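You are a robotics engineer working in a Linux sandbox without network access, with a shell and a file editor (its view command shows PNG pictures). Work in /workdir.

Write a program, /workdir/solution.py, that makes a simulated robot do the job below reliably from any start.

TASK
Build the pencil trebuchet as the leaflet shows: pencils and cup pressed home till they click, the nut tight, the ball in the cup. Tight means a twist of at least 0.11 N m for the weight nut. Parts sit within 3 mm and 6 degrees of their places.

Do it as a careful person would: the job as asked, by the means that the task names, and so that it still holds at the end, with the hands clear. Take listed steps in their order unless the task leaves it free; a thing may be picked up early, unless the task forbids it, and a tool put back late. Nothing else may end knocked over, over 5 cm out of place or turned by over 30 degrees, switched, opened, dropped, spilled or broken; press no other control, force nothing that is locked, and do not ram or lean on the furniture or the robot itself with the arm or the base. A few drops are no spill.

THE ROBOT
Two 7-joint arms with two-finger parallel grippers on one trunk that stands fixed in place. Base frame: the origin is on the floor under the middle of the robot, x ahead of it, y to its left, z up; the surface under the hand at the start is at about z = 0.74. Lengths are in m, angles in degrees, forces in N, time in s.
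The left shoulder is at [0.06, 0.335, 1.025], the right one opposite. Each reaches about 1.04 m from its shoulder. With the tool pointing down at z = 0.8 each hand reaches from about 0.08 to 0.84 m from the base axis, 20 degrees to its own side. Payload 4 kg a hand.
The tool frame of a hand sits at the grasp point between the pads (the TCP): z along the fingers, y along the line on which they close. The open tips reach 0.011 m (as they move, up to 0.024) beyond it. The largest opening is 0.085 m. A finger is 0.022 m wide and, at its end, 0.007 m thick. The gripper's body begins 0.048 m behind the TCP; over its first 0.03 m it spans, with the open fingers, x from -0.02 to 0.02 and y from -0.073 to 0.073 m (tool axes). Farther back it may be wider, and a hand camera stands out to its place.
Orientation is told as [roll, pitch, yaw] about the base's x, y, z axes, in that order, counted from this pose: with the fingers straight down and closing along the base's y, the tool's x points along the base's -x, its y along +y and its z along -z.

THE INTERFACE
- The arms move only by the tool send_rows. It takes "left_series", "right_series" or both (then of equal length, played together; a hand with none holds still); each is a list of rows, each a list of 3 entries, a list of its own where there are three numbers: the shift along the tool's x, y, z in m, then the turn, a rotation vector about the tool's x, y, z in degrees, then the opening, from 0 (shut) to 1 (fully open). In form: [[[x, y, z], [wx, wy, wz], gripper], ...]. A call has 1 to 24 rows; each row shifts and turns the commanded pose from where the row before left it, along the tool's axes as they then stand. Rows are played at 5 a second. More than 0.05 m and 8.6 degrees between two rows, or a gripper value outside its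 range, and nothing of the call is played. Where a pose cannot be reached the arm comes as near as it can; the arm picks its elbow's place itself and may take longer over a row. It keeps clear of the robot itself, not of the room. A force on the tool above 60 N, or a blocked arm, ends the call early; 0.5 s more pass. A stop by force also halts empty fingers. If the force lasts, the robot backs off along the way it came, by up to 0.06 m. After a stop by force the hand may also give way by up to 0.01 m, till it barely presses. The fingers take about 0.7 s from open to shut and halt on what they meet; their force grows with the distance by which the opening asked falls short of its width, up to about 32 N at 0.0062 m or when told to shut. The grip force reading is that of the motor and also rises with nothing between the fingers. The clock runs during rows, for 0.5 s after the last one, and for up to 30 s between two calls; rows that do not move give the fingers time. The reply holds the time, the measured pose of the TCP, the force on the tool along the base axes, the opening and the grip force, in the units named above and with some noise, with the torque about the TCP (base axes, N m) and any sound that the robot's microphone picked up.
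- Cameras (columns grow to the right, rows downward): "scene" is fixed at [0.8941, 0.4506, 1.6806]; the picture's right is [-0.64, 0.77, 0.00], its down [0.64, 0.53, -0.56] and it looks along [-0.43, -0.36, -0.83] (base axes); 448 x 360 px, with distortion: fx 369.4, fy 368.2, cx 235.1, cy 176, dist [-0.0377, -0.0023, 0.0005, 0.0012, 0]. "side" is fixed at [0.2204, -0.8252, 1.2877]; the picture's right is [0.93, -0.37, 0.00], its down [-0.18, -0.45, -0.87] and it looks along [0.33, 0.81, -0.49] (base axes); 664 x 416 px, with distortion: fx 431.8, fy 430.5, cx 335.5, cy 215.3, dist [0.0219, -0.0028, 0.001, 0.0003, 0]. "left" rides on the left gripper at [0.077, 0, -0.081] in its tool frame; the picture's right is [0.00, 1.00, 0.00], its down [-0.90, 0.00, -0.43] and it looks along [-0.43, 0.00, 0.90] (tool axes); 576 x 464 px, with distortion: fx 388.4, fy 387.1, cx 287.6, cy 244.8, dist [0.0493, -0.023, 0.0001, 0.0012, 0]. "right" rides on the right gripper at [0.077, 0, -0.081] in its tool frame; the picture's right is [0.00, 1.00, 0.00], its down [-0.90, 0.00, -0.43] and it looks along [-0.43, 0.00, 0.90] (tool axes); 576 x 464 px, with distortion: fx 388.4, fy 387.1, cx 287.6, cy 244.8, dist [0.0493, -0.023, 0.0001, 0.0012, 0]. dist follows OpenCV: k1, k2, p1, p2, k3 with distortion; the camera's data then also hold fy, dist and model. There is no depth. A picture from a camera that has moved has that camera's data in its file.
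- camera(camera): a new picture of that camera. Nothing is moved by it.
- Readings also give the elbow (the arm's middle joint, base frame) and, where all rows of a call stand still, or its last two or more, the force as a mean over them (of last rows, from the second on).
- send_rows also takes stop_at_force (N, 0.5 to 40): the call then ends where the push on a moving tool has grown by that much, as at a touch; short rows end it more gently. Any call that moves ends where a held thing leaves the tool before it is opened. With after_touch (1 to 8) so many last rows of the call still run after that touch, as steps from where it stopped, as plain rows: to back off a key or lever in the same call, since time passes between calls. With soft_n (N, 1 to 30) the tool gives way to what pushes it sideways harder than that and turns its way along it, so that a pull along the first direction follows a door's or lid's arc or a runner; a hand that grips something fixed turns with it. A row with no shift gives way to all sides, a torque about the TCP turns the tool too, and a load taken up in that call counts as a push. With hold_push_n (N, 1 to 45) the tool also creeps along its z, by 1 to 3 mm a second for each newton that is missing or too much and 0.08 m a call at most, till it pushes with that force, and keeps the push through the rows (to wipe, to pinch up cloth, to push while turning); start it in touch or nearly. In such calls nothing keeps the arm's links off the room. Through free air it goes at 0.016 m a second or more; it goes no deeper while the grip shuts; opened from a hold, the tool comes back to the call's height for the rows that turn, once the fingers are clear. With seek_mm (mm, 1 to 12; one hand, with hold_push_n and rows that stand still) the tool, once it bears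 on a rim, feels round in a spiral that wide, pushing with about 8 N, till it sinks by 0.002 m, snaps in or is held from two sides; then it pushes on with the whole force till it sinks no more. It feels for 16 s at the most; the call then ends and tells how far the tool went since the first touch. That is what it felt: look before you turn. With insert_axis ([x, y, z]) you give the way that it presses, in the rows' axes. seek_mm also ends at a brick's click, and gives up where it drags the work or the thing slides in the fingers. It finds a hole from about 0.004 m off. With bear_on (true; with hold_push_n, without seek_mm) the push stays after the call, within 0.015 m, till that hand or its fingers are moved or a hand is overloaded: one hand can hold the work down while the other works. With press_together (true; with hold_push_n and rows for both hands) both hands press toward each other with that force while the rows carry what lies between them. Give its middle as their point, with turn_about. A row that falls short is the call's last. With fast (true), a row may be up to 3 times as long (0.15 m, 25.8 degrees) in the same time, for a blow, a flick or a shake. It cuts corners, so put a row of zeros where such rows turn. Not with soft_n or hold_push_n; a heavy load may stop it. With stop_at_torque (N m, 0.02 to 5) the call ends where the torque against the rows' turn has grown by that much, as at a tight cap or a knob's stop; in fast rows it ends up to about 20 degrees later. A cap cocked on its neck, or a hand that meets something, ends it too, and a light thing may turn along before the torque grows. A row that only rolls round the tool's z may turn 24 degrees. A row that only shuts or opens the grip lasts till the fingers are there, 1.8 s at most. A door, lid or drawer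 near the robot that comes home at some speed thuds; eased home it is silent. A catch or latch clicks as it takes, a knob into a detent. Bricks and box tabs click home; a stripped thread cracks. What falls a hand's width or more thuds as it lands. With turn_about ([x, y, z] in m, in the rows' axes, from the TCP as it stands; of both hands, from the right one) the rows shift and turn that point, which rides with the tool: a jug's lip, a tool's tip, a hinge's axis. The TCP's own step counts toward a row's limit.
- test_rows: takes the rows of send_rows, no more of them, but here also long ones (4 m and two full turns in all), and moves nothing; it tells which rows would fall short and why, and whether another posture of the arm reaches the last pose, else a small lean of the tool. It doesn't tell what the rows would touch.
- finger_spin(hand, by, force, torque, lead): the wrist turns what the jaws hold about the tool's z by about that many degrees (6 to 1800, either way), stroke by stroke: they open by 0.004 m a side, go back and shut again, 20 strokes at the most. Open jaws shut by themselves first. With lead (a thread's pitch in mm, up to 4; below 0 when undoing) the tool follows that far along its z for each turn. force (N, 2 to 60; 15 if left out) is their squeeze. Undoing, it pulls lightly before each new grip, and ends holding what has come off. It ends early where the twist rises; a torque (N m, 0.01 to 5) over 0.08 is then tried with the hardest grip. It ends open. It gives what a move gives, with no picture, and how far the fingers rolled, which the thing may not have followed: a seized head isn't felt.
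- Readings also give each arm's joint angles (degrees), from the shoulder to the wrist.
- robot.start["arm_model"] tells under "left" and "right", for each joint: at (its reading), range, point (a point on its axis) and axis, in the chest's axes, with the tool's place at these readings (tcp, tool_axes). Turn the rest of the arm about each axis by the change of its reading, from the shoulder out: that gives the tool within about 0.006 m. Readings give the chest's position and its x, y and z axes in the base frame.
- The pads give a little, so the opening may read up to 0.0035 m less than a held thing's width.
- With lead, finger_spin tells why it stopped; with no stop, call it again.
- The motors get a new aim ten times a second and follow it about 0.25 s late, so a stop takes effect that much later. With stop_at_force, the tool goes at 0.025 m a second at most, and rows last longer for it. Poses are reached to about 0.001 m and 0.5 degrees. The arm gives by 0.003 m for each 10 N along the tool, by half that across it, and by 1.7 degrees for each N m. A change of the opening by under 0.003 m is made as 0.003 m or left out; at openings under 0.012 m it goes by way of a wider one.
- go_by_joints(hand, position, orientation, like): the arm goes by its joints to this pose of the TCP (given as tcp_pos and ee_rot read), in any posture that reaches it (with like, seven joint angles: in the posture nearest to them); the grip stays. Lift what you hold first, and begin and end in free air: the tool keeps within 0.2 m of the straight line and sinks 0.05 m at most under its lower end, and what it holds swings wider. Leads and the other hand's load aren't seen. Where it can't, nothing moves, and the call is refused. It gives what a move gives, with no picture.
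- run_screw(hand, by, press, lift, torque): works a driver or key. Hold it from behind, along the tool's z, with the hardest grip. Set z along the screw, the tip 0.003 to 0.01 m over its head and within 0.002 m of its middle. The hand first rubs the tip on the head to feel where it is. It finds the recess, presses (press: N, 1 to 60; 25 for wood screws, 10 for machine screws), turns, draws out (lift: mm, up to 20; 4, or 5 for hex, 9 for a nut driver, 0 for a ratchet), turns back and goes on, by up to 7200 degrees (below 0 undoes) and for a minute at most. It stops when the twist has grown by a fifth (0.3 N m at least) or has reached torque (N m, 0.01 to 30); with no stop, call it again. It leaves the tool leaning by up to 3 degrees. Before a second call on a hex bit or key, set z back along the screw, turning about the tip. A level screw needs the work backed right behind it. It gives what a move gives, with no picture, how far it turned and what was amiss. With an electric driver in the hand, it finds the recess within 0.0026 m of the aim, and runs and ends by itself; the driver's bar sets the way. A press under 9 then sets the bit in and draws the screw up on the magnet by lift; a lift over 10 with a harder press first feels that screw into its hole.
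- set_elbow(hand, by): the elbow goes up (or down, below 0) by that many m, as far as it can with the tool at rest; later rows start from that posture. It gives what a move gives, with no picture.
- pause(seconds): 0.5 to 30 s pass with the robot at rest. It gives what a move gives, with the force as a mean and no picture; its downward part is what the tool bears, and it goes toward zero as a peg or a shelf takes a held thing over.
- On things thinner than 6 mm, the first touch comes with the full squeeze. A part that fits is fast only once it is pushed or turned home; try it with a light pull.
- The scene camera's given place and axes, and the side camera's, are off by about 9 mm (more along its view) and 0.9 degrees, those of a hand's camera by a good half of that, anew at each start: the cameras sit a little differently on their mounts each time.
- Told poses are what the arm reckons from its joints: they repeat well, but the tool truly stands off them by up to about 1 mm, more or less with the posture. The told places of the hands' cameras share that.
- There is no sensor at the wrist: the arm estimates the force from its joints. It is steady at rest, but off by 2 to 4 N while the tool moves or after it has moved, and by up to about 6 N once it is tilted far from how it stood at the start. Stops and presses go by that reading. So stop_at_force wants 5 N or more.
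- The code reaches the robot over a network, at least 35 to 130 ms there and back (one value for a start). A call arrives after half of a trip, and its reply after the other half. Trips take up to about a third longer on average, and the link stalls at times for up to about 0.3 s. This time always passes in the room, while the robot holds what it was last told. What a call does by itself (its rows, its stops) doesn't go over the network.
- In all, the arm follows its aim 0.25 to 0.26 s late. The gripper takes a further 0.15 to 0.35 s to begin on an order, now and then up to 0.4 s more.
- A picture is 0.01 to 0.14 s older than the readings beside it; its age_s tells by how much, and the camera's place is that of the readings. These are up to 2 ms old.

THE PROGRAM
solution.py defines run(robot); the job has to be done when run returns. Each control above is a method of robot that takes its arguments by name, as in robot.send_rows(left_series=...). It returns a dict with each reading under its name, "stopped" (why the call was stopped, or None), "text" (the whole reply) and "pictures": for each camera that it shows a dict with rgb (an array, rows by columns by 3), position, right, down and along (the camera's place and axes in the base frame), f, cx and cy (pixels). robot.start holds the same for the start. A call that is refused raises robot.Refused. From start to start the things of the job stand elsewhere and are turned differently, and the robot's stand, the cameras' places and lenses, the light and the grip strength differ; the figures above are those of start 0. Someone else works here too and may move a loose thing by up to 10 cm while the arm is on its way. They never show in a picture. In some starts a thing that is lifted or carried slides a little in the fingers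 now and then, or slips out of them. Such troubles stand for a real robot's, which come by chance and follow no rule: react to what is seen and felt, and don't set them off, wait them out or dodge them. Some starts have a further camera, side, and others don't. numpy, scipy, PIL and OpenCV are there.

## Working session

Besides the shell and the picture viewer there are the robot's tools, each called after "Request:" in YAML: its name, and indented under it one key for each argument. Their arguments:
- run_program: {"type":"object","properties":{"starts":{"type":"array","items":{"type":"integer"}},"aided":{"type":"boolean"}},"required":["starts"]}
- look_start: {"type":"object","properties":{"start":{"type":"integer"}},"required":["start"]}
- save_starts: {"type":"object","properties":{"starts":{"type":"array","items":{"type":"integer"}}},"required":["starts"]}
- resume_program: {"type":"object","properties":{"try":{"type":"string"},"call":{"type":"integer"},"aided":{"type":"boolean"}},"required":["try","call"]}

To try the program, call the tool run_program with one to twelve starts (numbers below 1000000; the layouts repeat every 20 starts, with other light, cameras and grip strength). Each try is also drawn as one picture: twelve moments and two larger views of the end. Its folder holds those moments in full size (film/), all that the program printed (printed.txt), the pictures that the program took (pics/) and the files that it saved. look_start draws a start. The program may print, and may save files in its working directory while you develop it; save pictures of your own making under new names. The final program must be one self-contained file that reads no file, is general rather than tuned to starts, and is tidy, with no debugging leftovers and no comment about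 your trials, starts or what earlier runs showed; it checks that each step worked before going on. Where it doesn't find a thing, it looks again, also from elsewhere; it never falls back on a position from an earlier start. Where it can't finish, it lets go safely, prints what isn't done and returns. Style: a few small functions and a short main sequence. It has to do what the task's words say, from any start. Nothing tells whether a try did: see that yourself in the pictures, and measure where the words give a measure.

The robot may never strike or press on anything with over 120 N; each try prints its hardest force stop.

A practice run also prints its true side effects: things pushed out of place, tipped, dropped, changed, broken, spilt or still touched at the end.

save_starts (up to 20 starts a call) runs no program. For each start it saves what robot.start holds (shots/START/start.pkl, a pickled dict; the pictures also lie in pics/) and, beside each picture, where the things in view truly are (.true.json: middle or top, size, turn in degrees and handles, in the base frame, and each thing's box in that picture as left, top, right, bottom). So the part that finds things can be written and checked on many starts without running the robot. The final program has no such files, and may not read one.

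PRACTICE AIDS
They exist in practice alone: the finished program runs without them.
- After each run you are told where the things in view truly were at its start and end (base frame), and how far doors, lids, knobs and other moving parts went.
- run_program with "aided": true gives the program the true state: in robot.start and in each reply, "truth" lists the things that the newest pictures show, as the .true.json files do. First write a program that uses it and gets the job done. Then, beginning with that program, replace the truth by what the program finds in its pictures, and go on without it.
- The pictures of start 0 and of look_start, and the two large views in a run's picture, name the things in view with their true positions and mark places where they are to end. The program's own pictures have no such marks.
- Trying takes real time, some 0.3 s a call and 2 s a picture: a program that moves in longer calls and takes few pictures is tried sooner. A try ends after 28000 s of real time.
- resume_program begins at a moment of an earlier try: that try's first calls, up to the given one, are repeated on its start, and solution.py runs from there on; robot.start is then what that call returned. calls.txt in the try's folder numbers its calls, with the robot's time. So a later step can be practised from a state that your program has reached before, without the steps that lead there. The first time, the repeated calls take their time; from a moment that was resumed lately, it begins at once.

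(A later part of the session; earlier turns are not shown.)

```bash
cd /workdir/src; cat c_vision.py d_find.py; cat ../dev/hook.py ../dev/ed.py ../dev/off.py ../dev/t_plan.py
```

```text
# ---------------------------------------------------------------- seeing

LENS = turn(Y, -25.4) @ turn(Z, 90)
MOUNT = at(77, 0, -81) @ LENS


def unseen(covers, points, eye):
    """Which of the points are hidden from the eye by these things."""
    return np.any([thing.shape.hides(apply(inv(thing.pose), points), apply(inv(thing.pose), eye), 0.6) for thing in covers], 0)


class View:
    """One picture of a hand camera, with its lens distortion taken out."""

    def __init__(self, picture, hand):
        self.f, self.centre = np.array([picture['f'], picture['fy']]), np.array([picture['cx'], picture['cy']])
        K = np.array([[self.f[0], 0, self.centre[0]], [0, self.f[1], self.centre[1]], [0, 0, 1]])
        self.size = np.array(picture['rgb'].shape[1::-1])
        maps = cv2.initUndistortRectifyMap(K, np.array(picture['dist'], float), None, K, tuple(self.size), cv2.CV_32F)
        self.rgb = cv2.remap(np.array(picture['rgb'], np.uint8), *maps, cv2.INTER_CUBIC, borderMode=cv2.BORDER_REPLICATE)
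        self.hand, self.tool = hand, hand.pose
        self.fingers, self.covers = Thing('hand', hand.pose, fingers(hand.width)), []

    @property
    def pose(self):
        return self.tool @ self.hand.mount

    def pixels(self, seen):
        return seen[..., :2] / np.maximum(seen[..., 2:], 1.0) * self.f + self.centre

    def project(self, points):
        return self.pixels(apply(inv(self.pose), points))

    def on_level(self, uv, z):
        T = self.pose
        rays = np.c_[(uv - self.centre) / self.f, np.ones(len(uv))] @ T[:3, :3].T
        return T[:3, 3] + rays * ((z - T[2, 3]) / rays[:, 2])[:, None]

    def shows(self, points):
        """Which of these points lie in the picture, with no finger or other cover before them."""
        uv = self.project(points)
        shown = ((uv > 9) & (uv < self.size - 10)).all(1)
        shown[shown] = ~unseen([self.fingers] + self.covers, points[shown], self.pose[:3, 3])
        return shown

    def outline(self, shape, T):
        """The edge points that a shape would show, their pixels and their normals in the picture."""
        edges = shape.contour((inv(T) @ self.pose)[:3, 3])
        edges = edges[self.shows(apply(T, edges[:, 0]))]
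        uv = self.project(apply(T, edges[:, 0]))
        along = unit(self.project(apply(T, edges[:, 0] + 0.1 * edges[:, 1])) - uv)
        return edges[:, 0], uv, along[:, ::-1] * [1, -1]

    def match(self, shape, T, reach):
        """Looks across the outline for the picture's edges: points, found pixels, normals and weights."""
        points, uv, normals = self.outline(shape, T)
        if not len(points):
            return points, uv, normals, np.zeros(0)
        steps = np.arange(-reach - 2, reach + 2.1, 0.5)
        along = normals[:, None, ::-1] * [1, -1]
        line, image = uv[:, None] + steps[:, None] * normals[:, None], self.rgb.astype(np.float32)
        colour = sum(cv2.remap(image, (line + k * along).astype(np.float32), None, cv2.INTER_CUBIC) for k in (-1, 0, 1))
        colour = cv2.GaussianBlur(colour / 3, (7, 1), 1.3)
        slope = np.linalg.norm(colour[:, 2:] - colour[:, :-2], axis=2)
        before, here, after, steps = slope[:, :-2], slope[:, 1:-1], slope[:, 2:], steps[2:-2]
        peak = (here >= before) & (here > after)
        best = np.arange(len(uv)), np.argmax(peak * np.sqrt(here) * np.exp(-0.5 * (steps / reach) ** 2), 1)
        a, b, c = before[best], here[best], after[best]
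        offset = steps[best[1]] + 0.25 * np.clip((a - c) / (a - 2 * b + c - 1e-6), -1, 1)
        return points, uv + offset[:, None] * normals, normals, np.clip((b - 2) / 8, 0, 1) * peak[best]

    def coloured(self, kind):
        hue, saturation, value = cv2.split(cv2.cvtColor((self.rgb * self.hand.balance).astype(np.float32), cv2.COLOR_RGB2HSV))
        h0, h1, s0, s1 = COLOURS[kind]
        return ((hue - h0) % 360 <= h1 - h0) & (saturation >= s0 / 100) & (saturation <= s1 / 100) & (value > 30)

    def colour_share(self, kind, T):
        """Which share of a part's inside has its colour in the picture."""
        points = apply(T, np.vstack([s.corners * k + s.corners.mean(0) * (1 - k)
                                     for s in SHAPES[kind].solids[:2] for k in (0.4, 0.75)]))
        u, v = self.project(points[self.shows(points)]).round().astype(int).T
        return self.coloured(kind)[v, u].sum() / (len(u) + 1)

    @lru_cache(6)
    def grain(self, blur):
        """The picture's edges as complex numbers of twice their direction, so that their sign drops out."""
        image = cv2.GaussianBlur(self.rgb.astype(np.float32), (0, 0), 0.6 + 0.3 * blur)
        g = cv2.Sobel(image, -1, 1, 0, scale=1 / 8) + 1j * cv2.Sobel(image, -1, 0, 1, scale=1 / 8)
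        g = (g * g).sum(2)
        g = np.pad(g / (np.abs(g) + 25), 1)
        return cv2.GaussianBlur(g.real, (0, 0), 0.7 * blur) + 1j * cv2.GaussianBlur(g.imag, (0, 0), 0.7 * blur)

    def scan(self, blur, shape, T, offsets, count=60):
        """How well the outline meets the picture's edges when the shape is shifted by each offset."""
        edges = shape.contour((inv(T) @ self.pose)[:3, 3])
        edges = edges[np.linspace(0, len(edges) - 1, count).astype(int)]
        M = inv(self.pose)
        seen = apply(M @ T, edges[:, 0])
        along = unit(self.pixels(apply(M @ T, edges[:, 0] + edges[:, 1])) - self.pixels(seen)) @ [1, -1j]
        uv = self.pixels(seen.astype(np.float32) + (offsets @ M[:3, :3].T).astype(np.float32)[:, None])
        u, v = np.clip(uv + 1.5, 0, self.size + 1).astype(int).transpose(2, 0, 1)
        return -(self.grain(blur)[v, u] @ along ** 2).real / count


def grid(half_x, half_y, step):
    x, y = np.meshgrid(np.arange(-half_x, half_x + 0.1, step), np.arange(-half_y, half_y + 0.1, step))
    return np.c_[x.ravel(), y.ravel(), np.zeros(x.size)]


def fit(model, spread, reaches=(6, 4, 3, 2, 2)):
    """Finds the values x, within about their spread, for which model(x), a list of (view, shape, pose),
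    lies on the pictures' edges. Also tells which share of the outlines then meets an edge."""
    spread = np.array(spread, float)
    x, eye = np.zeros(len(spread)), np.eye(len(spread))
    for reach in reaches:
        matches = [view.match(shape, T, reach) for view, shape, T in model(x * spread)]
        weights = np.concatenate([m[3] for m in matches])

        def misfit(values):
            return np.concatenate([np.sum((view.project(apply(T, points)) - uv) * normals, 1)
                                   for (view, _, T), (points, uv, normals, _) in zip(model(values * spread), matches)])

        r = misfit(x)
        J = np.stack([(misfit(x + 1e-4 * e) - r) / 1e-4 for e in eye], 1)
        step = 0 * x
        for _ in range(6):
            w = 0.25 * weights / (1 + ((r + J @ step) / (0.3 * reach)) ** 2)
            step = -np.linalg.solve(J.T * w @ J + eye, J.T * w @ r + x)
        x += step
    return x * spread, np.sum(weights * np.exp(-(r + J @ step) ** 2)) / (len(r) + 5)


def refine(views, shape, T, spread, reaches=(6, 4, 3, 2, 2)):
    """A better pose for a shape, with its spread given along and about the base axes, and the fit's merit."""
    def moved(x):
        return shift(T[:3, 3]) @ nudge(x) @ shift(-T[:3, 3]) @ T

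    x, merit = fit(lambda x: [(view, shape, moved(x)) for view in views], spread, reaches)
    return moved(x), merit


def locate(view, things, spread, search=6, axes=SAME):
    """The small move that puts these things onto the picture, and its merit. The spread holds along the given axes."""
    pivot = shift(np.mean([thing.middle for thing in things], 0) - axes[:3, 3]) @ axes
    offsets = grid(search, search, max(0.5, search / 16)) @ axes[:3, :3].T
    scores = sum(view.scan(1, thing.shape, thing.pose, offsets) for thing in things) / len(things)
    start = shift(offsets[np.argmax(scores - 0.05 * (np.linalg.norm(offsets, axis=1) / search) ** 2)]) @ pivot

    def move(x):
        return start @ nudge(x) @ inv(pivot)

    x, merit = fit(lambda x: [(view, thing.shape, move(x) @ thing.pose) for thing in things], spread, (4, 3, 2, 2))
    return move(x), merit


def follow(view, thing, drops, spread, axes=SAME):
    """Like locate, for a thing that may also have slid down by one of the drops."""
    found = []
    for drop in drops:
        move, merit = locate(view, [Thing(thing.kind, at(z=-drop) @ thing.pose)], spread, 1, axes)
        move = move @ at(z=-drop)
        off = apply(move, thing.middle) - thing.middle
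        found.append((merit - 0.06 * np.linalg.norm(off[:2]) - 0.04 * (abs(off[2]) > 1.5), move, merit))
    return max(found, key=lambda f: f[0])[1:]


def dark_spots(view):
    grey = cv2.GaussianBlur(view.rgb.astype(np.float32).sum(2), (0, 0), 0.8)
    around = cv2.morphologyEx(grey, cv2.MORPH_CLOSE, np.ones((31, 31), np.uint8))
    _, _, stats, centres = cv2.connectedComponentsWithStats((grey < 0.6 * around).astype(np.uint8))
    w, h, area = stats[:, 2:].T
    return centres[(area > 12) & (area < 700) & (area > 0.55 * w * h) & (w < 2 * h) & (h < 2 * w)]


def tip(width):
    """How far the finger tips reach beyond the TCP."""
    return np.sqrt(57.15 ** 2 - (width / 2 - 5.5) ** 2) - 32.55


def fingers(width):
    w, t = width / 2, tip(width)
    parts = [(-11, 11, w, w + 7.5, t - 38, t), (-11, 11, w + 7, w + 14, t - 60, t - 5), (-17, 17, w + 2, 75, -70, t - 38)]
    return Shape([box(*part, side) for part in parts for side in turn(Z, [0, 180])])


def find_base(view):
    """The base's pose from its four dark holes, or None."""
    spots = view.on_level(dark_spots(view), TABLE + 22)
    gaps = np.linalg.norm(spots[:, None] - spots, axis=2)
    best = (0.3, None)
    for a, b in zip(*np.nonzero(abs(gaps - 48) < 4)):
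        T = shift(spots[a]) @ turn(Z, np.degrees(np.arctan2(*(spots[b] - spots[a])[1::-1]))) @ shift(-HOLES[0])
        if np.linalg.norm(apply(T, HOLES)[:, None] - spots, axis=2).min(1).max() < 7:
            T, merit = refine([view], SHAPES['base'], T, [4, 4, 8, 0.7, 0.7, 3], (4, 3, 2))
            socket = refine([view], Shape([], [rim(14.6, SOCKET)]), T, [1, 1, 1, 0.1, 0.1, 0.1], (3, 2))[1]
            best = max(best, (min(merit, socket), T), key=lambda found: found[0])
    return best[1]


def calibrate(hand, views, base):
    """Sets the hand's camera mount from views of the base's holes, and returns the base's pose."""
    sightings, expected = [], sum(view.shows(apply(base, HOLES)).sum() for view in views)
    for view in views:
        spots = dark_spots(view)
        gaps = np.linalg.norm(apply(base, HOLES)[:, None] - view.on_level(spots, base[2, 3]), axis=2)
        if len(spots):
            sightings += [(view, HOLES[i] - Z, spots[gap.argmin()]) for i, gap in enumerate(gaps) if gap.min() < 22]

    def level(x):
        return flat(base) @ nudge(np.r_[x[6:9], 0, 0, x[9]])

    def misfit(x):
        hand.mount = MOUNT @ nudge(x[:6])
        return np.concatenate([x[:6] / [20, 20, 20, 1.5, 1.5, 1.5]] + [view.project(apply(level(x), hole)) - uv for view, hole, uv in sightings])

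    x = least_squares(misfit, np.zeros(10), loss='soft_l1', f_scale=0.5).x
    met = np.linalg.norm(misfit(x)[6:].reshape(-1, 2), axis=1) < 2
    if met.sum() < max(18, 0.8 * expected, len(met) - 3):
        hand.mount = MOUNT
        raise Trouble("the views of the base's holes do not agree")
    wood = apply(base, grid(100, 60, 10))
    pixels = [view.rgb[v, u] for view in views for u, v in view.project(wood[view.shows(wood)]).astype(int)]
    hand.balance = np.array([210, 200, 165]) / np.median(pixels, 0)
    return level(x)


def flat(T):
    """The pose, set level."""
    return shift(T[:3, 3]) @ turn(Z, np.degrees(np.arctan2(T[1, 0], T[0, 0])))


def find_fixture(views, shape, guess, half_x, half_y):
    """Searches round a guess for a tray or the leaflet."""
    middle = apply(guess, shape.middle * [1, 1, 0])
    views = sorted(views, key=lambda view: np.linalg.norm(view.project(middle) - view.centre))[:4]
    offsets, poses = grid(half_x, half_y, 5), guess @ turn(Z, np.arange(-30, 31, 2))
    scores = sum(np.array([view.scan(3, shape, T, offsets) for T in poses]) for view in views)
    i, j = np.unravel_index(scores.argmax(), scores.shape)
    return refine(views, shape, shift(offsets[j]) @ poses[i], [4, 4, 1, 0.1, 0.1, 2], (8, 5, 3, 2))


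class Heights:
    """The top of whatever stands on the table, on a 1 mm grid, widened by several margins."""
    CORNER, SIZE = np.array([100, -720]), (900, 1500)

    def __init__(self, things, wall):
        top = np.full(self.SIZE, TABLE, np.float32)
        top[:, int(wall - self.CORNER[1]):] = 2000
        for thing in things:
            for solid in thing.shape.solids:
                corners = apply(thing.pose, solid.corners)[:, :2] - self.CORNER
                (i0, j0), (i1, j1) = np.clip([corners.min(0), corners.max(0) + 2], 0, self.SIZE).astype(int)
                x, y = np.ogrid[i0:i1, j0:j1]
                a, b, c, d = (solid.planes @ inv(thing.pose)).T[:, :, None, None]
                z = -(a * (x + self.CORNER[0]) + b * (y + self.CORNER[1]) + d - 0.4) / np.where(abs(c) < 1e-6, 1e-6, c)
                high, low = np.where(c > -1e-6, z, 9e3).min(0), np.where(c > -1e-6, 0, z).max(0)
                top[i0:i1, j0:j1] = np.maximum(top[i0:i1, j0:j1], np.where(low <= high, high - 0.4, 0))
        self.maps = {0: top}

    def under(self, points, margin=0):
        if margin not in self.maps:
            diamond = cv2.dilate(self.maps[0], cv2.getStructuringElement(cv2.MORPH_CROSS, (3, 3)), iterations=margin // 2)
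            self.maps[margin] = cv2.dilate(diamond, None, iterations=margin - margin // 2)
        i, j = (np.clip(points[..., k] - self.CORNER[k] + 0.5, 0, self.SIZE[k] - 1).astype(int) for k in (0, 1))
        return self.maps[margin][i, j]

    def gap(self, points, margin):
        """The least height of the points over the map."""
        return (points[..., 2] - self.under(points, margin)).min(-1)


def clues(view, kind):
    """Pixels at which a part of this kind may be."""
    mask = view.coloured(kind).astype(np.uint8)
    if kind in ('weight', 'brace'):
        spots = dark_spots(view)
        u, v = spots.astype(int).T
        return spots[cv2.blur(255 * mask, (21, 21))[v, u] > 110]
    mask = cv2.morphologyEx(mask, cv2.MORPH_OPEN, np.ones((3, 3), np.uint8))
    _, _, stats, centres = cv2.connectedComponentsWithStats(mask)
    area = stats[1:, 4] * ((view.pose[2, 3] - TABLE) / view.f[0]) ** 2
    return centres[1:][(area > 100) & (area < 5000)]


def resting_poses(views, kind, spot, ground, count):
    """The few poses in which a part that rests near the spot would best explain the pictures."""
    shape, found = SHAPES[kind], []
    offsets = grid(6 + shape.radius / 2.5, 6 + shape.radius / 2.5, 1.5 + shape.radius / 80)
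    blurs = [1.5 if np.linalg.norm(view.pose[:3, 3] - spot) > 300 else 3 for view in views]
    for rest in RESTS[kind]:
        T = shift(spot) @ rest @ shift(-shape.middle)
        offsets[:, 2] -= ground.gap(apply(T, shape.points[::3]) + offsets[:, None], 0)
        scores = sum(view.scan(blur, shape, T, offsets) for view, blur in zip(views, blurs))
        found.append((scores.max() + 0.04 * len(views) * (rest[2, 2] > 0.99), shift(offsets[scores.argmax()]) @ T))
    return [T for _, T in sorted(found, key=lambda f: -f[0])[:count]]


def recognise(views, kind, poses):
    """The best fit that comes of these poses, and its merit. Colour counts too, and the hole that tells the nut from the cup."""
    shape = SHAPES[kind]
    T, merit = max((refine(views, shape, T, [3, 3, 4, 9, 9, 6], (6, 4, 3, 2, 2)) for T in poses), key=lambda f: f[1])
    T, merit = refine(views, shape, T, [3, 3, 4, 9, 9, 6], (3, 2, 2))
    if kind in ('nut', 'cup'):
        middle = apply(T, shape.middle)
        pierced = any((np.linalg.norm(view.on_level(dark_spots(view), middle[2] + 6) - middle, axis=1) < 9).any() for view in views)
        merit *= 1.15 if pierced == (kind == 'nut') else 0.7
    return T, merit * min(1, 1.8 * max(view.colour_share(kind, T) for view in views))


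def levelled(views, shape, T):
    """A part that seems to lie level on the table, a tray or the base is taken to do so."""
    up = T[:3, np.argmax(abs(T[2, :3]))]
    up = up * np.sign(up[2])
    level = shift(T[:3, 3]) @ turn(unit(np.cross(up, Z)), angle(up, Z)) @ shift(-T[:3, 3]) @ T
    gaps = apply(level, shape.points)[:, 2].min() - TABLE - np.array([0, 9, 22])
    if shape.radius > 60 or angle(up, Z) > 4 or abs(gaps).min() > 2.5:
        return T
    return refine(views, shape, at(z=-gaps[abs(gaps).argmin()]) @ level, [2, 2, 0.1, 0.1, 0.1, 3], (3, 2))[0]


# ======== development hooks
import pickle as _pk, json as _js, os as _os, time as _tm, traceback as _tb, re as _re
np.set_printoptions(suppress=True, precision=1, linewidth=200)
_log = open('log.txt', 'a', buffering=1); _st = {'n': 0, 'k': 0, 't': 0}
def LOG(*a): print(_re.sub(r'\[ ', '[', _re.sub(' +', ' ', ' '.join(map(str, [f"[{_st['n']}]", *a])))), file=_log)
class Spy:
    def __init__(s, robot): s._r = robot; s.start = robot.start; s.Refused = robot.Refused
    def __getattr__(s, name):
        f = getattr(s._r, name)
        def call(**kw):
            _st['n'] += 1
            try: r = f(**kw)
            except Exception as e:
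                LOG(name, 'REFUSED', e); raise
            if name == 'camera': return r
            if name == 'test_rows':
                if 'short' in r['text']: LOG('test', r['text'][:150])
                return r
            hs = [h for h in ('left', 'right') if h + '_series' in kw or kw.get('hand') == h]
            _st['t'] = r.get('t', 0)
            if len(hs) == 1 and np.linalg.norm(r[('left' if hs[0] == 'right' else 'right') + '_ft_force']) > 9: hs.append('left' if hs[0] == 'right' else 'right')
            extra = [l for l in r['text'].split('\n') if l.strip() and not _re.match(r'(t|left_[a-z_ ]+|right_[a-z_ ]+|chest [a-z]+|head pan, tilt):', l)]
            extra = [_re.sub('the commanded pose now.*|the force on the tool changed by as much as was asked', '', l) for l in extra if 'joints allow a turn' not in l]
            if name != 'pause' or kw['seconds'] != 0.5 or len(extra) > 0:
                LOG(name[:4], *[(f'{k[0]}{len(v)}' if 'series' in k else f'{k[-5:]}={v}') for k, v in kw.items()],
                *[f"{np.array(r[h + '_tcp_pos']) * 1000} r{np.array(r[h + '_ee_rot'])} F{np.array(r[h + '_ft_force'])} w{r[h + '_grip_width'] * 1000:.1f} g{r[h + '_grasp_force']} " + (f"q{np.round(r[h + '_joint angles']).astype(int)}" if len(kw.get(h + '_series', [])) > 12 and len(kw) == 1 else '') for h in hs], '|', ' / '.join(extra))
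            return r
        return call
def _save_view(view):
    if not hasattr(view, 'tag'):
        _st['k'] += 1; view.tag = f"{_st['n']:04d}_{view.hand.name[0]}"
        cv2.imwrite(f'v{view.tag}.png', view.rgb[..., ::-1]); h = view.hand
        _pk.dump(dict(f=view.f, centre=view.centre, size=view.size, tool=view.tool, hand=h.name, mount=h.mount, balance=h.balance, width=h.width, held=h.held if h.part else None, kind=h.part and h.part.kind), open(f'v{view.tag}.pkl', 'wb'))
_look = Hand.look
def _look2(self):
    v = _look(self); _save_view(v); return v
Hand.look = _look2
_locate = locate
def locate(view, things, spread, *a, **k):
    move, merit = _locate(view, things, spread, *a, **k); _note(view, things, move, merit, 'locate'); return move, merit
def _note(view, things, move, merit, what):
    mid = np.mean([t.middle for t in things], 0)
    LOG(what, view.tag, things[0].kind, len(things), 'merit %.2f' % merit, 'at', apply(move, mid), 'd', apply(move, mid) - mid, 'rot', rotvec(move))
    f = f'o{view.tag}.jpg'
    if not hasattr(view, 'im'): view.im = cv2.resize(view.rgb[..., ::-1], None, fx=2, fy=2, interpolation=cv2.INTER_CUBIC)
    for t in things:
        for p in (view.outline(t.shape, move @ t.pose)[1] + .5) * 2 - .5: cv2.circle(view.im, tuple(np.round(p * 16).astype(int)), 12, (255, 0, 255), -1, cv2.LINE_AA, 4)
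    cv2.imwrite(f, view.im)
_follow = follow
def follow(view, thing, drops, spread, axes=SAME):
    global locate
    keep, locate = locate, _locate
    try: move, merit = _follow(view, thing, drops, spread, axes)
    finally: locate = keep
    _note(view, [thing], move, merit, 'follow'); return move, merit
_init = Trouble.__init__
def _tinit(self, *a): LOG('TROUBLE', *a); _init(self, *a)
Trouble.__init__ = _tinit
def _dump(cell, name):
    rs = [h.robot for h in cell.hands]
    for h in cell.hands: h.robot = None
    def th(t): return (t.kind, t.pose)
    d = dict(n=_st['n'], hands=[{k: (th(v) if k == 'part' and v else v) for k, v in h.__dict__.items()} for h in cell.hands], fixtures=[th(t) for t in cell.fixtures.values()],
             loose=[th(t) for t in cell.loose], built=[th(t) for t in cell.built], other={k: v for k, v in cell.__dict__.items() if k not in ('hands', 'left', 'right', 'fixtures', 'loose', 'built')})
    _pk.dump(d, open(name, 'wb'))
    for h, r in zip(cell.hands, rs): h.robot = r
def _load(robot, name):
    d = _pk.load(open(name, 'rb')); cell = object.__new__(_Cell); cell.hands = []
    for hd in d['hands']:
        h = object.__new__(Hand); h.__dict__.update(hd); h.robot = robot; h.ready, h.shunned, h.clicked = False, [], False; h.part = h.part and Thing(*h.part); cell.hands.append(h)
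    cell.hands = cell.left, cell.right = tuple(cell.hands); cell.lost = None
    cell.fixtures = {k: Thing(k, T) for k, T in d['fixtures']}; cell.loose = [Thing(*t) for t in d['loose']]; cell.built = [Thing(*t) for t in d['built']]
    _st['n'] = d['n']; return cell
_insist, _run, _Cell, _ALL = insist, run, Cell, list(JOB)
def insist(cell, name, task):
    i = [t is task for _, t in _ALL].index(True) - 1
    if i >= 0: _dump(cell, f'ck{i:02d}.pkl')
    _st['step'] = i; LOG(f'===== step {i} {name} cpu {_tm.process_time():.0f}')
    if i == 0: LOG('loose', *[f'{t.kind} {t.middle} t{angle(t.pose[:3, 2], Z):.0f};' for t in cell.things()])
    return _insist(cell, name, task)
def run(robot):
    global Cell, JOB
    robot = Spy(robot); JOB = _ALL[:_UNTIL + 1]
    if _RESUME:
        Cell = lambda r: _load(r, _RESUME); JOB = JOB[int(_RESUME[-6:-4]) + 1:]
    _park = _Cell.park
    try:
        if _EXPERIMENT: exec(open(_EXPERIMENT).read(), globals()); experiment(Cell(robot))
        else: _run(robot)
    except Exception:
        LOG(_tb.format_exc()); print(_tb.format_exc().strip().split('\n')[-1])
    print(f"step {_st.get('step')} calls {_st['n']} t {_st['t']} cpu {_tm.process_time():.0f}")
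def sub(p, *pairs):
    p='/workdir/'+p; s=open(p).read()
    for a,b in zip(pairs[::2],pairs[1::2]):
        assert s.count(a)==1,(p,a,s.count(a)); s=s.replace(a,b)
    open(p,'w').write(s)
def span(p, a, b, new):
    p='/workdir/'+p; s=open(p).read(); i=s.index(a); j=s.index(b,i) if b else len(s)
    open(p,'w').write(s[:i]+new+s[j:])
from common import *
import types
def build(*names):
    m=types.ModuleType('S'); src=''.join(open(f'/workdir/src/{n}.py').read() for n in names)
    open('/tmp/S_%d.py'%os.getpid(),'w').write(src); exec(compile(src,'/tmp/S_%d.py'%os.getpid(),'exec'),m.__dict__); return m
class FakeHand:
    def __init__(s,name,mount): s.name=name; s.mount=mount
def views(S,run,tag='',hands=None,mm=1):
    M=S.at(77,0,-81)@S.turn(S.Y,-25.4)@S.turn(S.Z,90)
    hands=hands or {n:FakeHand(n,M) for n in('left','right')}; V=[]
    for f in sorted(glob.glob(f'/workdir/runs/{run}/{tag}*.pkl')):
        if not os.path.exists(f[:-4]+'.png'): continue
        p=loadpic(f); h=hands[p['hand']]; h.pose=p['pose'].copy(); h.pose[:3,3]*=mm; h.width=p['width']*mm; v=S.View(p,h); v.name=os.path.basename(f)[:-4]; V.append(v)
    return V,hands
def draw(S,v,items,scale=2,crop=None,text=None):
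    im=cv2.resize(v.rgb[...,::-1],None,fx=scale,fy=scale,interpolation=cv2.INTER_CUBIC); al=[]
    for sh,T,*name in items:
        _,uv,_=v.outline(sh,T); al.append(uv)
        for p in (uv+.5)*scale-.5: cv2.circle(im,tuple(np.round(p*16).astype(int)),10,(255,0,255),-1,cv2.LINE_AA,4)
        if name and len(uv): cv2.putText(im,name[0],tuple((uv.max(0)*scale).astype(int)),0,0.45,(0,0,255),1)
    if crop:
        al=np.concatenate(al); c=((al.min(0)+al.max(0))/2*scale).astype(int) if len(al) else np.array([0,0])
        im=cv2.copyMakeBorder(im,crop,crop,crop,crop,0)[c[1]+crop//2:c[1]+crop//2+crop,c[0]+crop//2:c[0]+crop//2+crop].copy()
    if text: cv2.putText(im,text,(3,14),0,0.5,(0,255,255),1)
    return im
def truth(run): return pickle.load(open(f'/workdir/runs/{run}/truth.pkl','rb'))
def dims(S,name,build,d0,sets,ps=(3,3,1,.3,.3,2),ds=1.0,reaches=(8,6,4,3,2,2,2),crop=200,scale=3):
    """sets: list of (T, views); shared dimensions"""
    keys=list(d0); cache={}; n=len(sets)
    sets=[(S.refine(V,build(**d0),T,ps,reaches[:4])[0],V) for T,V in sets]
    def model(x):
        k=tuple(x[6*n:])
        if k not in cache: cache[k]=build(**{k:d0[k]+x[6*n+i] for i,k in enumerate(keys)})
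        return [(v,cache[k],S.shift(T[:3,3])@S.nudge(x[6*j:6*j+6])@S.shift(-T[:3,3])@T) for j,(T,V) in enumerate(sets) for v in V]
    from scipy.spatial import cKDTree
    sg=np.array(list(ps)*n+list(np.broadcast_to(ds,len(keys))),float); x=np.zeros(len(sg)); E=np.eye(len(sg))
    for reach in list(reaches[2:])+[2,2]:
        M=[]
        for v,sh,T in model(x*sg):
            P,uv,nn,w=v.match(sh,T,reach); M.append((cKDTree(sh.edges[:,0]).query(P)[1],uv,nn,w,len(sh.edges)))
        w0=np.concatenate([m[3] for m in M])
        def res(x): return np.concatenate([np.sum((v.project(S.apply(T,sh.edges[np.minimum(m[0],len(sh.edges)-1),0]))-m[1])*m[2],1) for (v,sh,T),m in zip(model(x*sg),M)])
        r=res(x); J=np.stack([(res(x+1e-5*e)-r)/1e-5 for e in E],1); J[:,np.abs(J).max(0)>1e3]=0; dx=0*x
        for _ in range(6):
            w=.25*w0/(1+((r+J@dx)/(.3*reach))**2); dx=-np.linalg.solve(J.T*w@J+E,J.T*w@r+x)
        x+=dx
    q=np.mean(w0*np.exp(-(r+J@dx)**2)); x=x*sg
    print(name,'q',round(q,2),{k:round(float(d0[k]+x[6*n+i]),1) for i,k in enumerate(keys)},[(T[:3,3]+x[6*j:6*j+3]).round(1).tolist() for j,(T,V) in enumerate(sets)][:3])
    return [draw(S,v,[(sh,T)],scale,crop) for v,sh,T in model(x)]
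def calviews(S,s,tag=''):
    M,W=pickle.load(open('/workdir/dev/fix.pkl','rb'))[s]
    return views(S,f'011_start{s}',tag,{n:FakeHand(n,m) for n,m in M.items()})[0],W
def allsrc(): return build(*[os.path.basename(f)[:-3] for f in sorted(glob.glob('/workdir/src/*.py'))])
def vload(S,run,tag):
    f=glob.glob(f'/workdir/runs/{run}/v{int(tag):04d}_?.pkl')[0]; d=pickle.load(open(f,'rb'))
    v=object.__new__(S.View); v.rgb=np.ascontiguousarray(cv2.imread(f[:-4]+'.png')[...,::-1]); v.f,v.centre,v.size,v.tool=d['f'],d['centre'],d['size'],d['tool']
    v.hand=FakeHand(d['hand'],d['mount']); v.hand.balance=d['balance']; v.hand.pose=d['tool']; v.fingers=S.Thing('hand',d['tool'],S.fingers(d['width'])); v.covers=[]; v.name=str(tag); v.part=None
    if d['kind']: v.part=S.Thing(d['kind'],d['tool']@d['held']); v.covers=[v.part]
    return v
def ck(S,run,i):
    d=pickle.load(open(f'/workdir/runs/{run}/ck{i:02d}.pkl','rb'))
    return {k:S.Thing(k,T) for k,T in d['fixtures']},[S.Thing(*t) for t in d['loose']],[S.Thing(*t) for t in d['built']]
"""t_plan.py run ck : plan for the step offline"""
from off import *
import sys,time
S=allsrc(); np.set_printoptions(suppress=True,precision=1,linewidth=200)
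def load(run,i):
    d=pickle.load(open(glob.glob(f'/workdir/runs/{run}*/ck{i:02d}.pkl')[0],'rb')); cell=object.__new__(S.Cell); cell.hands=[]
    for hd in d['hands']:
        h=object.__new__(S.Hand); h.__dict__.update(hd); h.part=None; h.ready,h.shunned=False,[]; cell.hands.append(h)
    cell.hands=cell.left,cell.right=tuple(cell.hands); cell.lost=None
    cell.fixtures={k:S.Thing(k,T) for k,T in d['fixtures']}; cell.loose=[S.Thing(*t) for t in d['loose']]; cell.built=[S.Thing(*t) for t in d['built']]
    return cell
def slant(T): return round(float(S.angle(T[:3,2],-S.Z)))
def pick(cell,hand,part,grasp,width):
    T=part.pose@grasp; cell.loose.remove(part); hand.part,hand.held,hand.width=part,S.inv(grasp),width
    out.append(f"{hand.name[0]}{slant(T)}({hand.strain(T):.1f})" + (f"@{part.middle[:2].round()}" if slant(T)>20 or hand.strain(T)>.6 else ''))
def put_down(cell,hand,goal):
    T=goal@S.inv(hand.held); p=hand.part; p.pose=goal; hand.part=None; cell.loose.append(p); out.append(f">{slant(T)}({hand.strain(T):.1f}){p.middle[:2].round()}t{S.angle(goal[:3,2],S.Z):.0f}")
S.pick,S.put_down=pick,put_down; S.Cell.room_for=lambda c,h:c.heights()
def nosearch(*a): raise S.Trouble('missing')
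S.search=nosearch
def play(cell,i0):
    global out
    for step in S.STEPS[i0:]:
        out=[]; t=time.time()
        try:
            h=S.fetch(cell,step); g=S.best_turn(cell,h,S.at(z=step.short)@S.place_of(cell,step)); T=g@S.inv(h.held); out.append(f">>{slant(T)}({h.strain(T):.1f})"); h.part=None
            odd=len(out)>2 or '@' in out[0] or h.strain(T)>.6
        except S.Trouble as e: out.append('!!! '+str(e)); odd=True
        cell.built.append(S.Thing(step.kind,S.place_of(cell,step)))
        if odd: print('  ',step.kind,*out,f'{time.time()-t:.0f}s')
    arm=cell.work('arm')[0]; w=S.ways_to_take(cell.hands,arm,S.grasps('arm',(0,-15,15)),cell.heights(arm)); print('   centre',[(round(c,1),h.name,g[:3,3].round().tolist()) for c,h,g,_ in w[:1]])
if __name__=='__main__':
    for run in sys.argv[1:]: print(run); play(load(run,0),0)
```

```bash
cd /workdir/runs; for r in 038_start*; do echo $r; awk '/===== step 18/,/===== step 20/' $r/log.txt | grep -E "locate|follow|TROUBLE|=====" | cut -c1-150; done
```

```text
038_start57
[758] ===== step 18 fit the cup cpu 104
[780] locate 0780_r cup 1 merit 0.85 at [511.2 -399.6 750.2] d [-0.1 -0. 0.1] rot [0. 0. 0.]
[818] locate 0818_l cup 1 merit 0.89 at [539.3 122.6 750.1] d [-0.2 -0.2 0.1] rot [0. 0. 0.1]
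[828] follow 0828_l cup 1 merit 0.83 at [411.3 170.8 971.5] d [0.2 0. -0. ] rot [-0.2 -0.2 -0. ]
[828] locate 0828_l arm 1 merit 0.72 at [412.5 56.4 955.9] d [0.2 -0.1 0. ] rot [0. -0. -0.3]
[841] follow 0841_l cup 1 merit 0.83 at [411.6 171. 971.9] d [0. -0. 0.] rot [0. -0.2 0. ]
[841] locate 0841_l arm 1 merit 0.57 at [414.9 57.5 955.9] d [2.4 1. 0. ] rot [0. 0. -0.5]
[856] locate 0856_l arm 1 merit 0.69 at [414.4 57.5 955.9] d [-0.5 -0. 0. ] rot [0. -0. -0.]
[856] locate 0856_l cup 1 merit 0.87 at [414.5 172.3 945.5] d [-0.4 -0.1 0.1] rot [-0. -0. 0.]
[856] ===== step 19 fit the ball cpu 110
[875] locate 0875_r ball 1 merit 0.86 at [437.1 -329.8 759.9] d [-0.4 0. 0. ] rot [0. 0. -0.1]
[887] follow 0887_r ball 1 merit 0.78 at [413.4 171.7 990. ] d [-0.1 -0. 0. ] rot [0. 0. 0.]
[887] locate 0887_r arm 2 merit 0.47 at [414.6 114.8 950.7] d [-0.1 -0.1 0. ] rot [-0. -0. 0.4]
[897] locate 0897_r arm 2 merit 0.59 at [414.8 114.9 950.8] d [0.3 0.1 0.1] rot [-0. -0. 0.]
[897] locate 0897_r ball 1 merit 0.80 at [413. 173.2 955.6] d [-1.7 0.8 0.1] rot [0. -0. 0.]
[897] ===== step 20 centre the arm cpu 112
038_start71
[814] ===== step 18 fit the cup cpu 112
[837] locate 0837_l cup 1 merit 0.86 at [346.3 -160.8 750. ] d [0.6 -0.2 0. ] rot [-0. 0. -0.]
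[847] follow 0847_l cup 1 merit 0.69 at [523.8 142. 973.1] d [0.4 0.4 -0.2] rot [0.6 -0.3 -0. ]
[847] locate 0847_l arm 1 merit 0.42 at [529.9 27.6 955.9] d [1.5 -0.1 -0. ] rot [-0. 0. -0.]
[864] follow 0864_l cup 1 merit 0.71 at [525.2 141.3 973.1] d [-0. -0. -0.2] rot [0.8 -0.4 0. ]
[864] locate 0864_l arm 1 merit 0.55 at [532.8 27.6 955.9] d [2.9 0. -0. ] rot [-0. 0. -0.2]
[882] locate 0882_l arm 1 merit 0.65 at [531.7 26.9 955.9] d [-1.1 -0.8 0. ] rot [-0. 0. -0.4]
[882] locate 0882_l cup 1 merit 0.83 at [528.4 142.6 945.4] d [-0. 0.8 0.1] rot [0. -0. -0.]
[882] ===== step 19 fit the ball cpu 115
[903] locate 0903_r ball 1 merit 0.88 at [482.3 -470.3 751.1] d [0. -0. 0.] rot [-0. -0. 0.]
[916] follow 0916_r ball 1 merit 0.88 at [528.1 141.4 988.3] d [0. 0.1 -0.3] rot [0. -0. 0.]
[916] locate 0916_r arm 2 merit 0.65 at [529.6 84.4 950.6] d [-0.5 0.1 0. ] rot [0. -0. 0.1]
[925] locate 0925_r arm 2 merit 0.74 at [529.7 84.5 950.6] d [0.1 0.1 -0. ] rot [-0. -0. 0.]
[925] locate 0925_r ball 1 merit 0.52 at [526.8 141.8 955.2] d [-1.1 -0.1 -0.1] rot [-0. 0. 0.]
[925] ===== step 20 centre the arm cpu 118
038_start81
[834] ===== step 18 fit the cup cpu 101
[857] locate 0857_l cup 1 merit 0.77 at [628.6 -141.9 750. ] d [-0.5 0.8 0. ] rot [0. 0. -0.]
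[868] follow 0868_l cup 1 merit 0.75 at [489.2 135.6 972.2] d [-0. -0.1 0.1] rot [0.4 0.3 -0. ]
[868] locate 0868_l arm 1 merit 0.73 at [490.2 20.4 956. ] d [-0.3 -0.4 -0. ] rot [0. -0. 0.3]
[881] follow 0881_l cup 1 merit 0.77 at [488.5 135.6 973.1] d [0. 0. 0.3] rot [0.9 0.8 0. ]
[881] locate 0881_l arm 1 merit 0.73 at [490.6 20.5 956. ] d [0.4 0.1 -0. ] rot [0. -0. 0.4]
[901] locate 0901_l arm 1 merit 0.52 at [494.4 22.9 956. ] d [3.9 2.5 -0. ] rot [-0. 0. -0.9]
[901] locate 0901_l cup 1 merit 0.73 at [495.3 135.8 945.7] d [1.4 -2.1 0.4] rot [0. 0. 0.]
[901] ===== step 19 fit the ball cpu 104
[924] locate 0924_l ball 1 merit 0.76 at [368.1 -143.7 750.9] d [-0.5 -0.1 0. ] rot [-0. -0. 0.]
[933] follow 0933_l ball 1 merit 0.80 at [494.2 138.2 988.7] d [0.1 -0. 0.1] rot [-0. -0. -0.]
[933] locate 0933_l arm 2 merit 0.46 at [495.7 77.8 950.7] d [1.5 -2.6 0. ] rot [0. 0. -0.]
[942] locate 0942_l arm 2 merit 0.55 at [496.7 77.7 950.7] d [1. -0.1 0. ] rot [-0. 0. -0.2]
[942] locate 0942_l ball 1 merit 0.51 at [497.8 132.9 955.8] d [1.2 -2.3 0.4] rot [-0. 0. -0.]
[942] ===== step 20 centre the arm cpu 107
038_start82
[933] ===== step 18 fit the cup cpu 125
[955] locate 0955_r cup 1 merit 0.80 at [420.6 -290. 759.1] d [-0.3 -0.1 0. ] rot [-0. -0. 0.]
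[991] locate 0991_l cup 1 merit 0.81 at [536.3 -88.7 750.1] d [1.4 0.3 0. ] rot [-0. -0. -0.1]
[1002] follow 1002_l cup 1 merit 0.61 at [412.4 170. 970.4] d [-0.5 -0.8 0.1] rot [-0.3 0.2 -0. ]
[1002] locate 1002_l arm 1 merit 0.34 at [415.1 58.1 955.6] d [0.7 2.4 0. ] rot [-0. 0. -0.]
[1010] TROUBLE the place for the cup was not to be seen
[1016] follow 1016_l cup 1 merit 0.62 at [417.7 169.3 971.1] d [-0.1 0.2 0.1] rot [-0.1 0.1 -0. ]
[1016] locate 1016_l arm 1 merit 0.44 at [413.6 57.4 954.9] d [-3.2 2.7 0. ] rot [0. -0. 0.7]
[1028] follow 1028_l cup 1 merit 0.62 at [413. 172.4 970.9] d [-0. 0.1 0.1] rot [0.1 0. -0. ]
[1028] locate 1028_l arm 1 merit 0.43 at [415.4 58.3 954.9] d [1.8 0.9 -0. ] rot [-0. 0. 0.]
[1045] locate 1045_l arm 1 merit 0.62 at [416.9 59.3 954.9] d [1.5 1. 0. ] rot [-0. 0. 0.2]
[1045] locate 1045_l cup 1 merit 0.46 at [416.8 172.6 944.1] d [0.7 -1.6 -0.2] rot [-0. 0. -0.]
[1045] ===== step 19 fit the ball cpu 132
[1069] locate 1069_l ball 1 merit 0.78 at [233.3 -21.3 751.4] d [0.5 -0.1 -0. ] rot [-0. -0. 0.]
[1080] follow 1080_l ball 1 merit 0.80 at [415.8 174.5 987. ] d [-0.1 -0. -0.4] rot [-0.1 0. 0. ]
[1080] locate 1080_l arm 2 merit 0.36 at [416.8 114.4 949.6] d [0.3 -2.3 0. ] rot [-0. 0. -0.3]
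[1090] locate 1090_l arm 2 merit 0.50 at [416.7 114. 949.7] d [-0.1 -0.4 0.1] rot [-0. 0. 0.]
[1090] locate 1090_l ball 1 merit 0.82 at [416.9 173.8 954.1] d [0.2 2.4 -0.2] rot [0. -0. 0.]
[1090] ===== step 20 centre the arm cpu 135
038_start83
[845] ===== step 18 fit the cup cpu 118
[863] locate 0863_r cup 1 merit 0.86 at [509.9 -473.6 750.1] d [0.1 -0. 0.1] rot [-0. 0. 0.1]
[903] locate 0903_l cup 1 merit 0.80 at [400.2 -95.2 750.1] d [-0.5 -0.2 0. ] rot [0. 0. -0.1]
[915] follow 0915_l cup 1 merit 0.64 at [560.1 120.8 975.9] d [0.1 0. -0.2] rot [-0. -0. 0.]
[915] locate 0915_l arm 1 merit 0.57 at [563.2 5.2 955.8] d [-0.2 -0.1 -0. ] rot [-0. -0. -0.1]
[932] follow 0932_l cup 1 merit 0.70 at [560.3 121.1 976.9] d [0. 0.1 -0.1] rot [1.3 -0.7 0. ]
[932] locate 0932_l arm 1 merit 0.55 at [563.8 5.3 955.7] d [0.5 0.1 -0. ] rot [-0. -0. -0.1]
[951] locate 0951_l arm 1 merit 0.57 at [566.9 5.6 955.7] d [3.1 0.3 0. ] rot [-0. -0. -0.3]
[951] locate 0951_l cup 1 merit 0.60 at [564.6 119.9 945.3] d [-0.5 -0.7 0.3] rot [0. -0. -0.]
[951] ===== step 19 fit the ball cpu 123
[972] locate 0972_r ball 1 merit 0.87 at [791.3 -431.2 750.9] d [-0.2 -0.1 0. ] rot [0. -0. 0.]
[984] follow 0984_r ball 1 merit 0.74 at [565. 121.8 988.2] d [-0.6 -0.7 -0.2] rot [-0.1 0.1 0. ]
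[984] locate 0984_r arm 2 merit 0.29 at [565.4 62.1 950.4] d [-0.6 -1. 0. ] rot [0. 0. -0.1]
[992] TROUBLE the place for the ball was not to be seen
[998] follow 0998_r ball 1 merit 0.76 at [567.3 122.5 988.1] d [-0. 0.1 0.1] rot [-0.1 0.1 0. ]
[998] locate 0998_r arm 2 merit 0.30 at [565.3 62.9 949.9] d [-1.5 -0.1 0. ] rot [0. -0. 0.]
[1006] TROUBLE the place for the ball was not to be seen
[1012] follow 1012_r ball 1 merit 0.78 at [567.7 122.1 987.5] d [0. 0. 0.1] rot [-0.1 0.1 0. ]
[1012] locate 1012_r arm 2 merit 0.30 at [564.7 61.6 949.9] d [-2.1 -1.4 0. ] rot [0. -0. -0.]
[1020] TROUBLE the place for the ball was not to be seen
[1052] locate 1052_r ball 1 merit 0.87 at [791.6 -430.8 750.8] d [-0.2 0.1 0. ] rot [0. 0. 0.]
[1063] follow 1063_r ball 1 merit 0.72 at [566.9 121.6 987.9] d [-0.8 -0.6 0.2] rot [-0.1 0.2 -0. ]
[1063] locate 1063_r arm 2 merit 0.35 at [565.2 62.7 949.9] d [-1.7 -0.5 0. ] rot [0. 0. -0.2]
[1072] locate 1072_r arm 2 merit 0.54 at [565.8 62.8 949.9] d [0.6 0.1 0. ] rot [0. -0. 0.6]
[1072] locate 1072_r ball 1 merit 0.44 at [563.2 117.3 954.8] d [-1.9 -2.9 0.3] rot [0. 0. 0.]
[1072] TROUBLE the ball is not in its place
[1087] ===== step 20 centre the arm cpu 133
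038_start85
[778] ===== step 18 fit the cup cpu 98
[799] locate 0799_r cup 1 merit 0.86 at [372.7 -352.9 750.2] d [-0.1 0.1 0.1] rot [0. -0. 0.]
[838] locate 0838_l cup 1 merit 0.70 at [399.9 -126.5 759.1] d [-0.2 0.5 -0. ] rot [0. -0. 0.2]
[849] follow 0849_l cup 1 merit 0.57 at [418.8 212.3 971.9] d [-0.5 -0.3 -0.5] rot [0.5 -0.2 0. ]
[849] locate 0849_l arm 1 merit 0.45 at [418.3 98.8 956.1] d [0.1 0.4 -0. ] rot [-0. 0. -0.]
[864] follow 0864_l cup 1 merit 0.58 at [418.3 212.8 972. ] d [-0.2 -0.4 -0.6] rot [-0.1 0.1 0. ]
[864] locate 0864_l arm 1 merit 0.45 at [418.9 99.8 956.1] d [0.6 1. -0. ] rot [-0. -0. -0.2]
[885] locate 0885_l arm 1 merit 0.60 at [420.3 99.3 956.1] d [1.5 -0.5 0. ] rot [-0. -0. -0.1]
[885] locate 0885_l cup 1 merit 0.70 at [423.2 214.2 945.5] d [0.1 0.1 -0. ] rot [-0. 0. -0.]
[885] ===== step 19 fit the ball cpu 104
[904] locate 0904_r ball 1 merit 0.82 at [402.9 -403.5 750.9] d [-0.2 -0.3 0. ] rot [0. 0. 0.]
[917] follow 0917_r ball 1 merit 0.75 at [425.4 212.2 991.5] d [0.3 -0.4 -0.1] rot [-0.5 -0.3 0. ]
[917] locate 0917_r arm 2 merit 0.50 at [422.3 156.4 950.9] d [0.6 -0.3 0. ] rot [0. 0. -0.1]
[927] locate 0927_r arm 2 merit 0.61 at [422.1 156.4 950.9] d [-0.3 -0.1 0. ] rot [-0. -0. -0.1]
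[927] locate 0927_r ball 1 merit 0.82 at [423.6 214.3 955.6] d [-0.1 0.5 -0. ] rot [-0. -0. -0.]
[927] ===== step 20 centre the arm cpu 106
```

```bash
cd /workdir/runs; python3 - <<'E'
import cv2,numpy as np
L=[('57','0841_l'),('71','0864_l'),('81','0881_l'),('82','1028_l'),('83','0932_l'),('85','0864_l')]
ims=[]
for s,t in L:
    im=cv2.resize(cv2.imread(f'038_start{s}/o{t}.jpg'),None,fx=.5,fy=.5,interpolation=cv2.INTER_AREA); cv2.putText(im,s,(5,20),0,.7,(0,0,255),2); ims.append(im)
cv2.imwrite('/tmp/m.png',np.vstack([np.hstack(ims[:3]),np.hstack(ims[3:])]))
E
```

```text
(no output)
```

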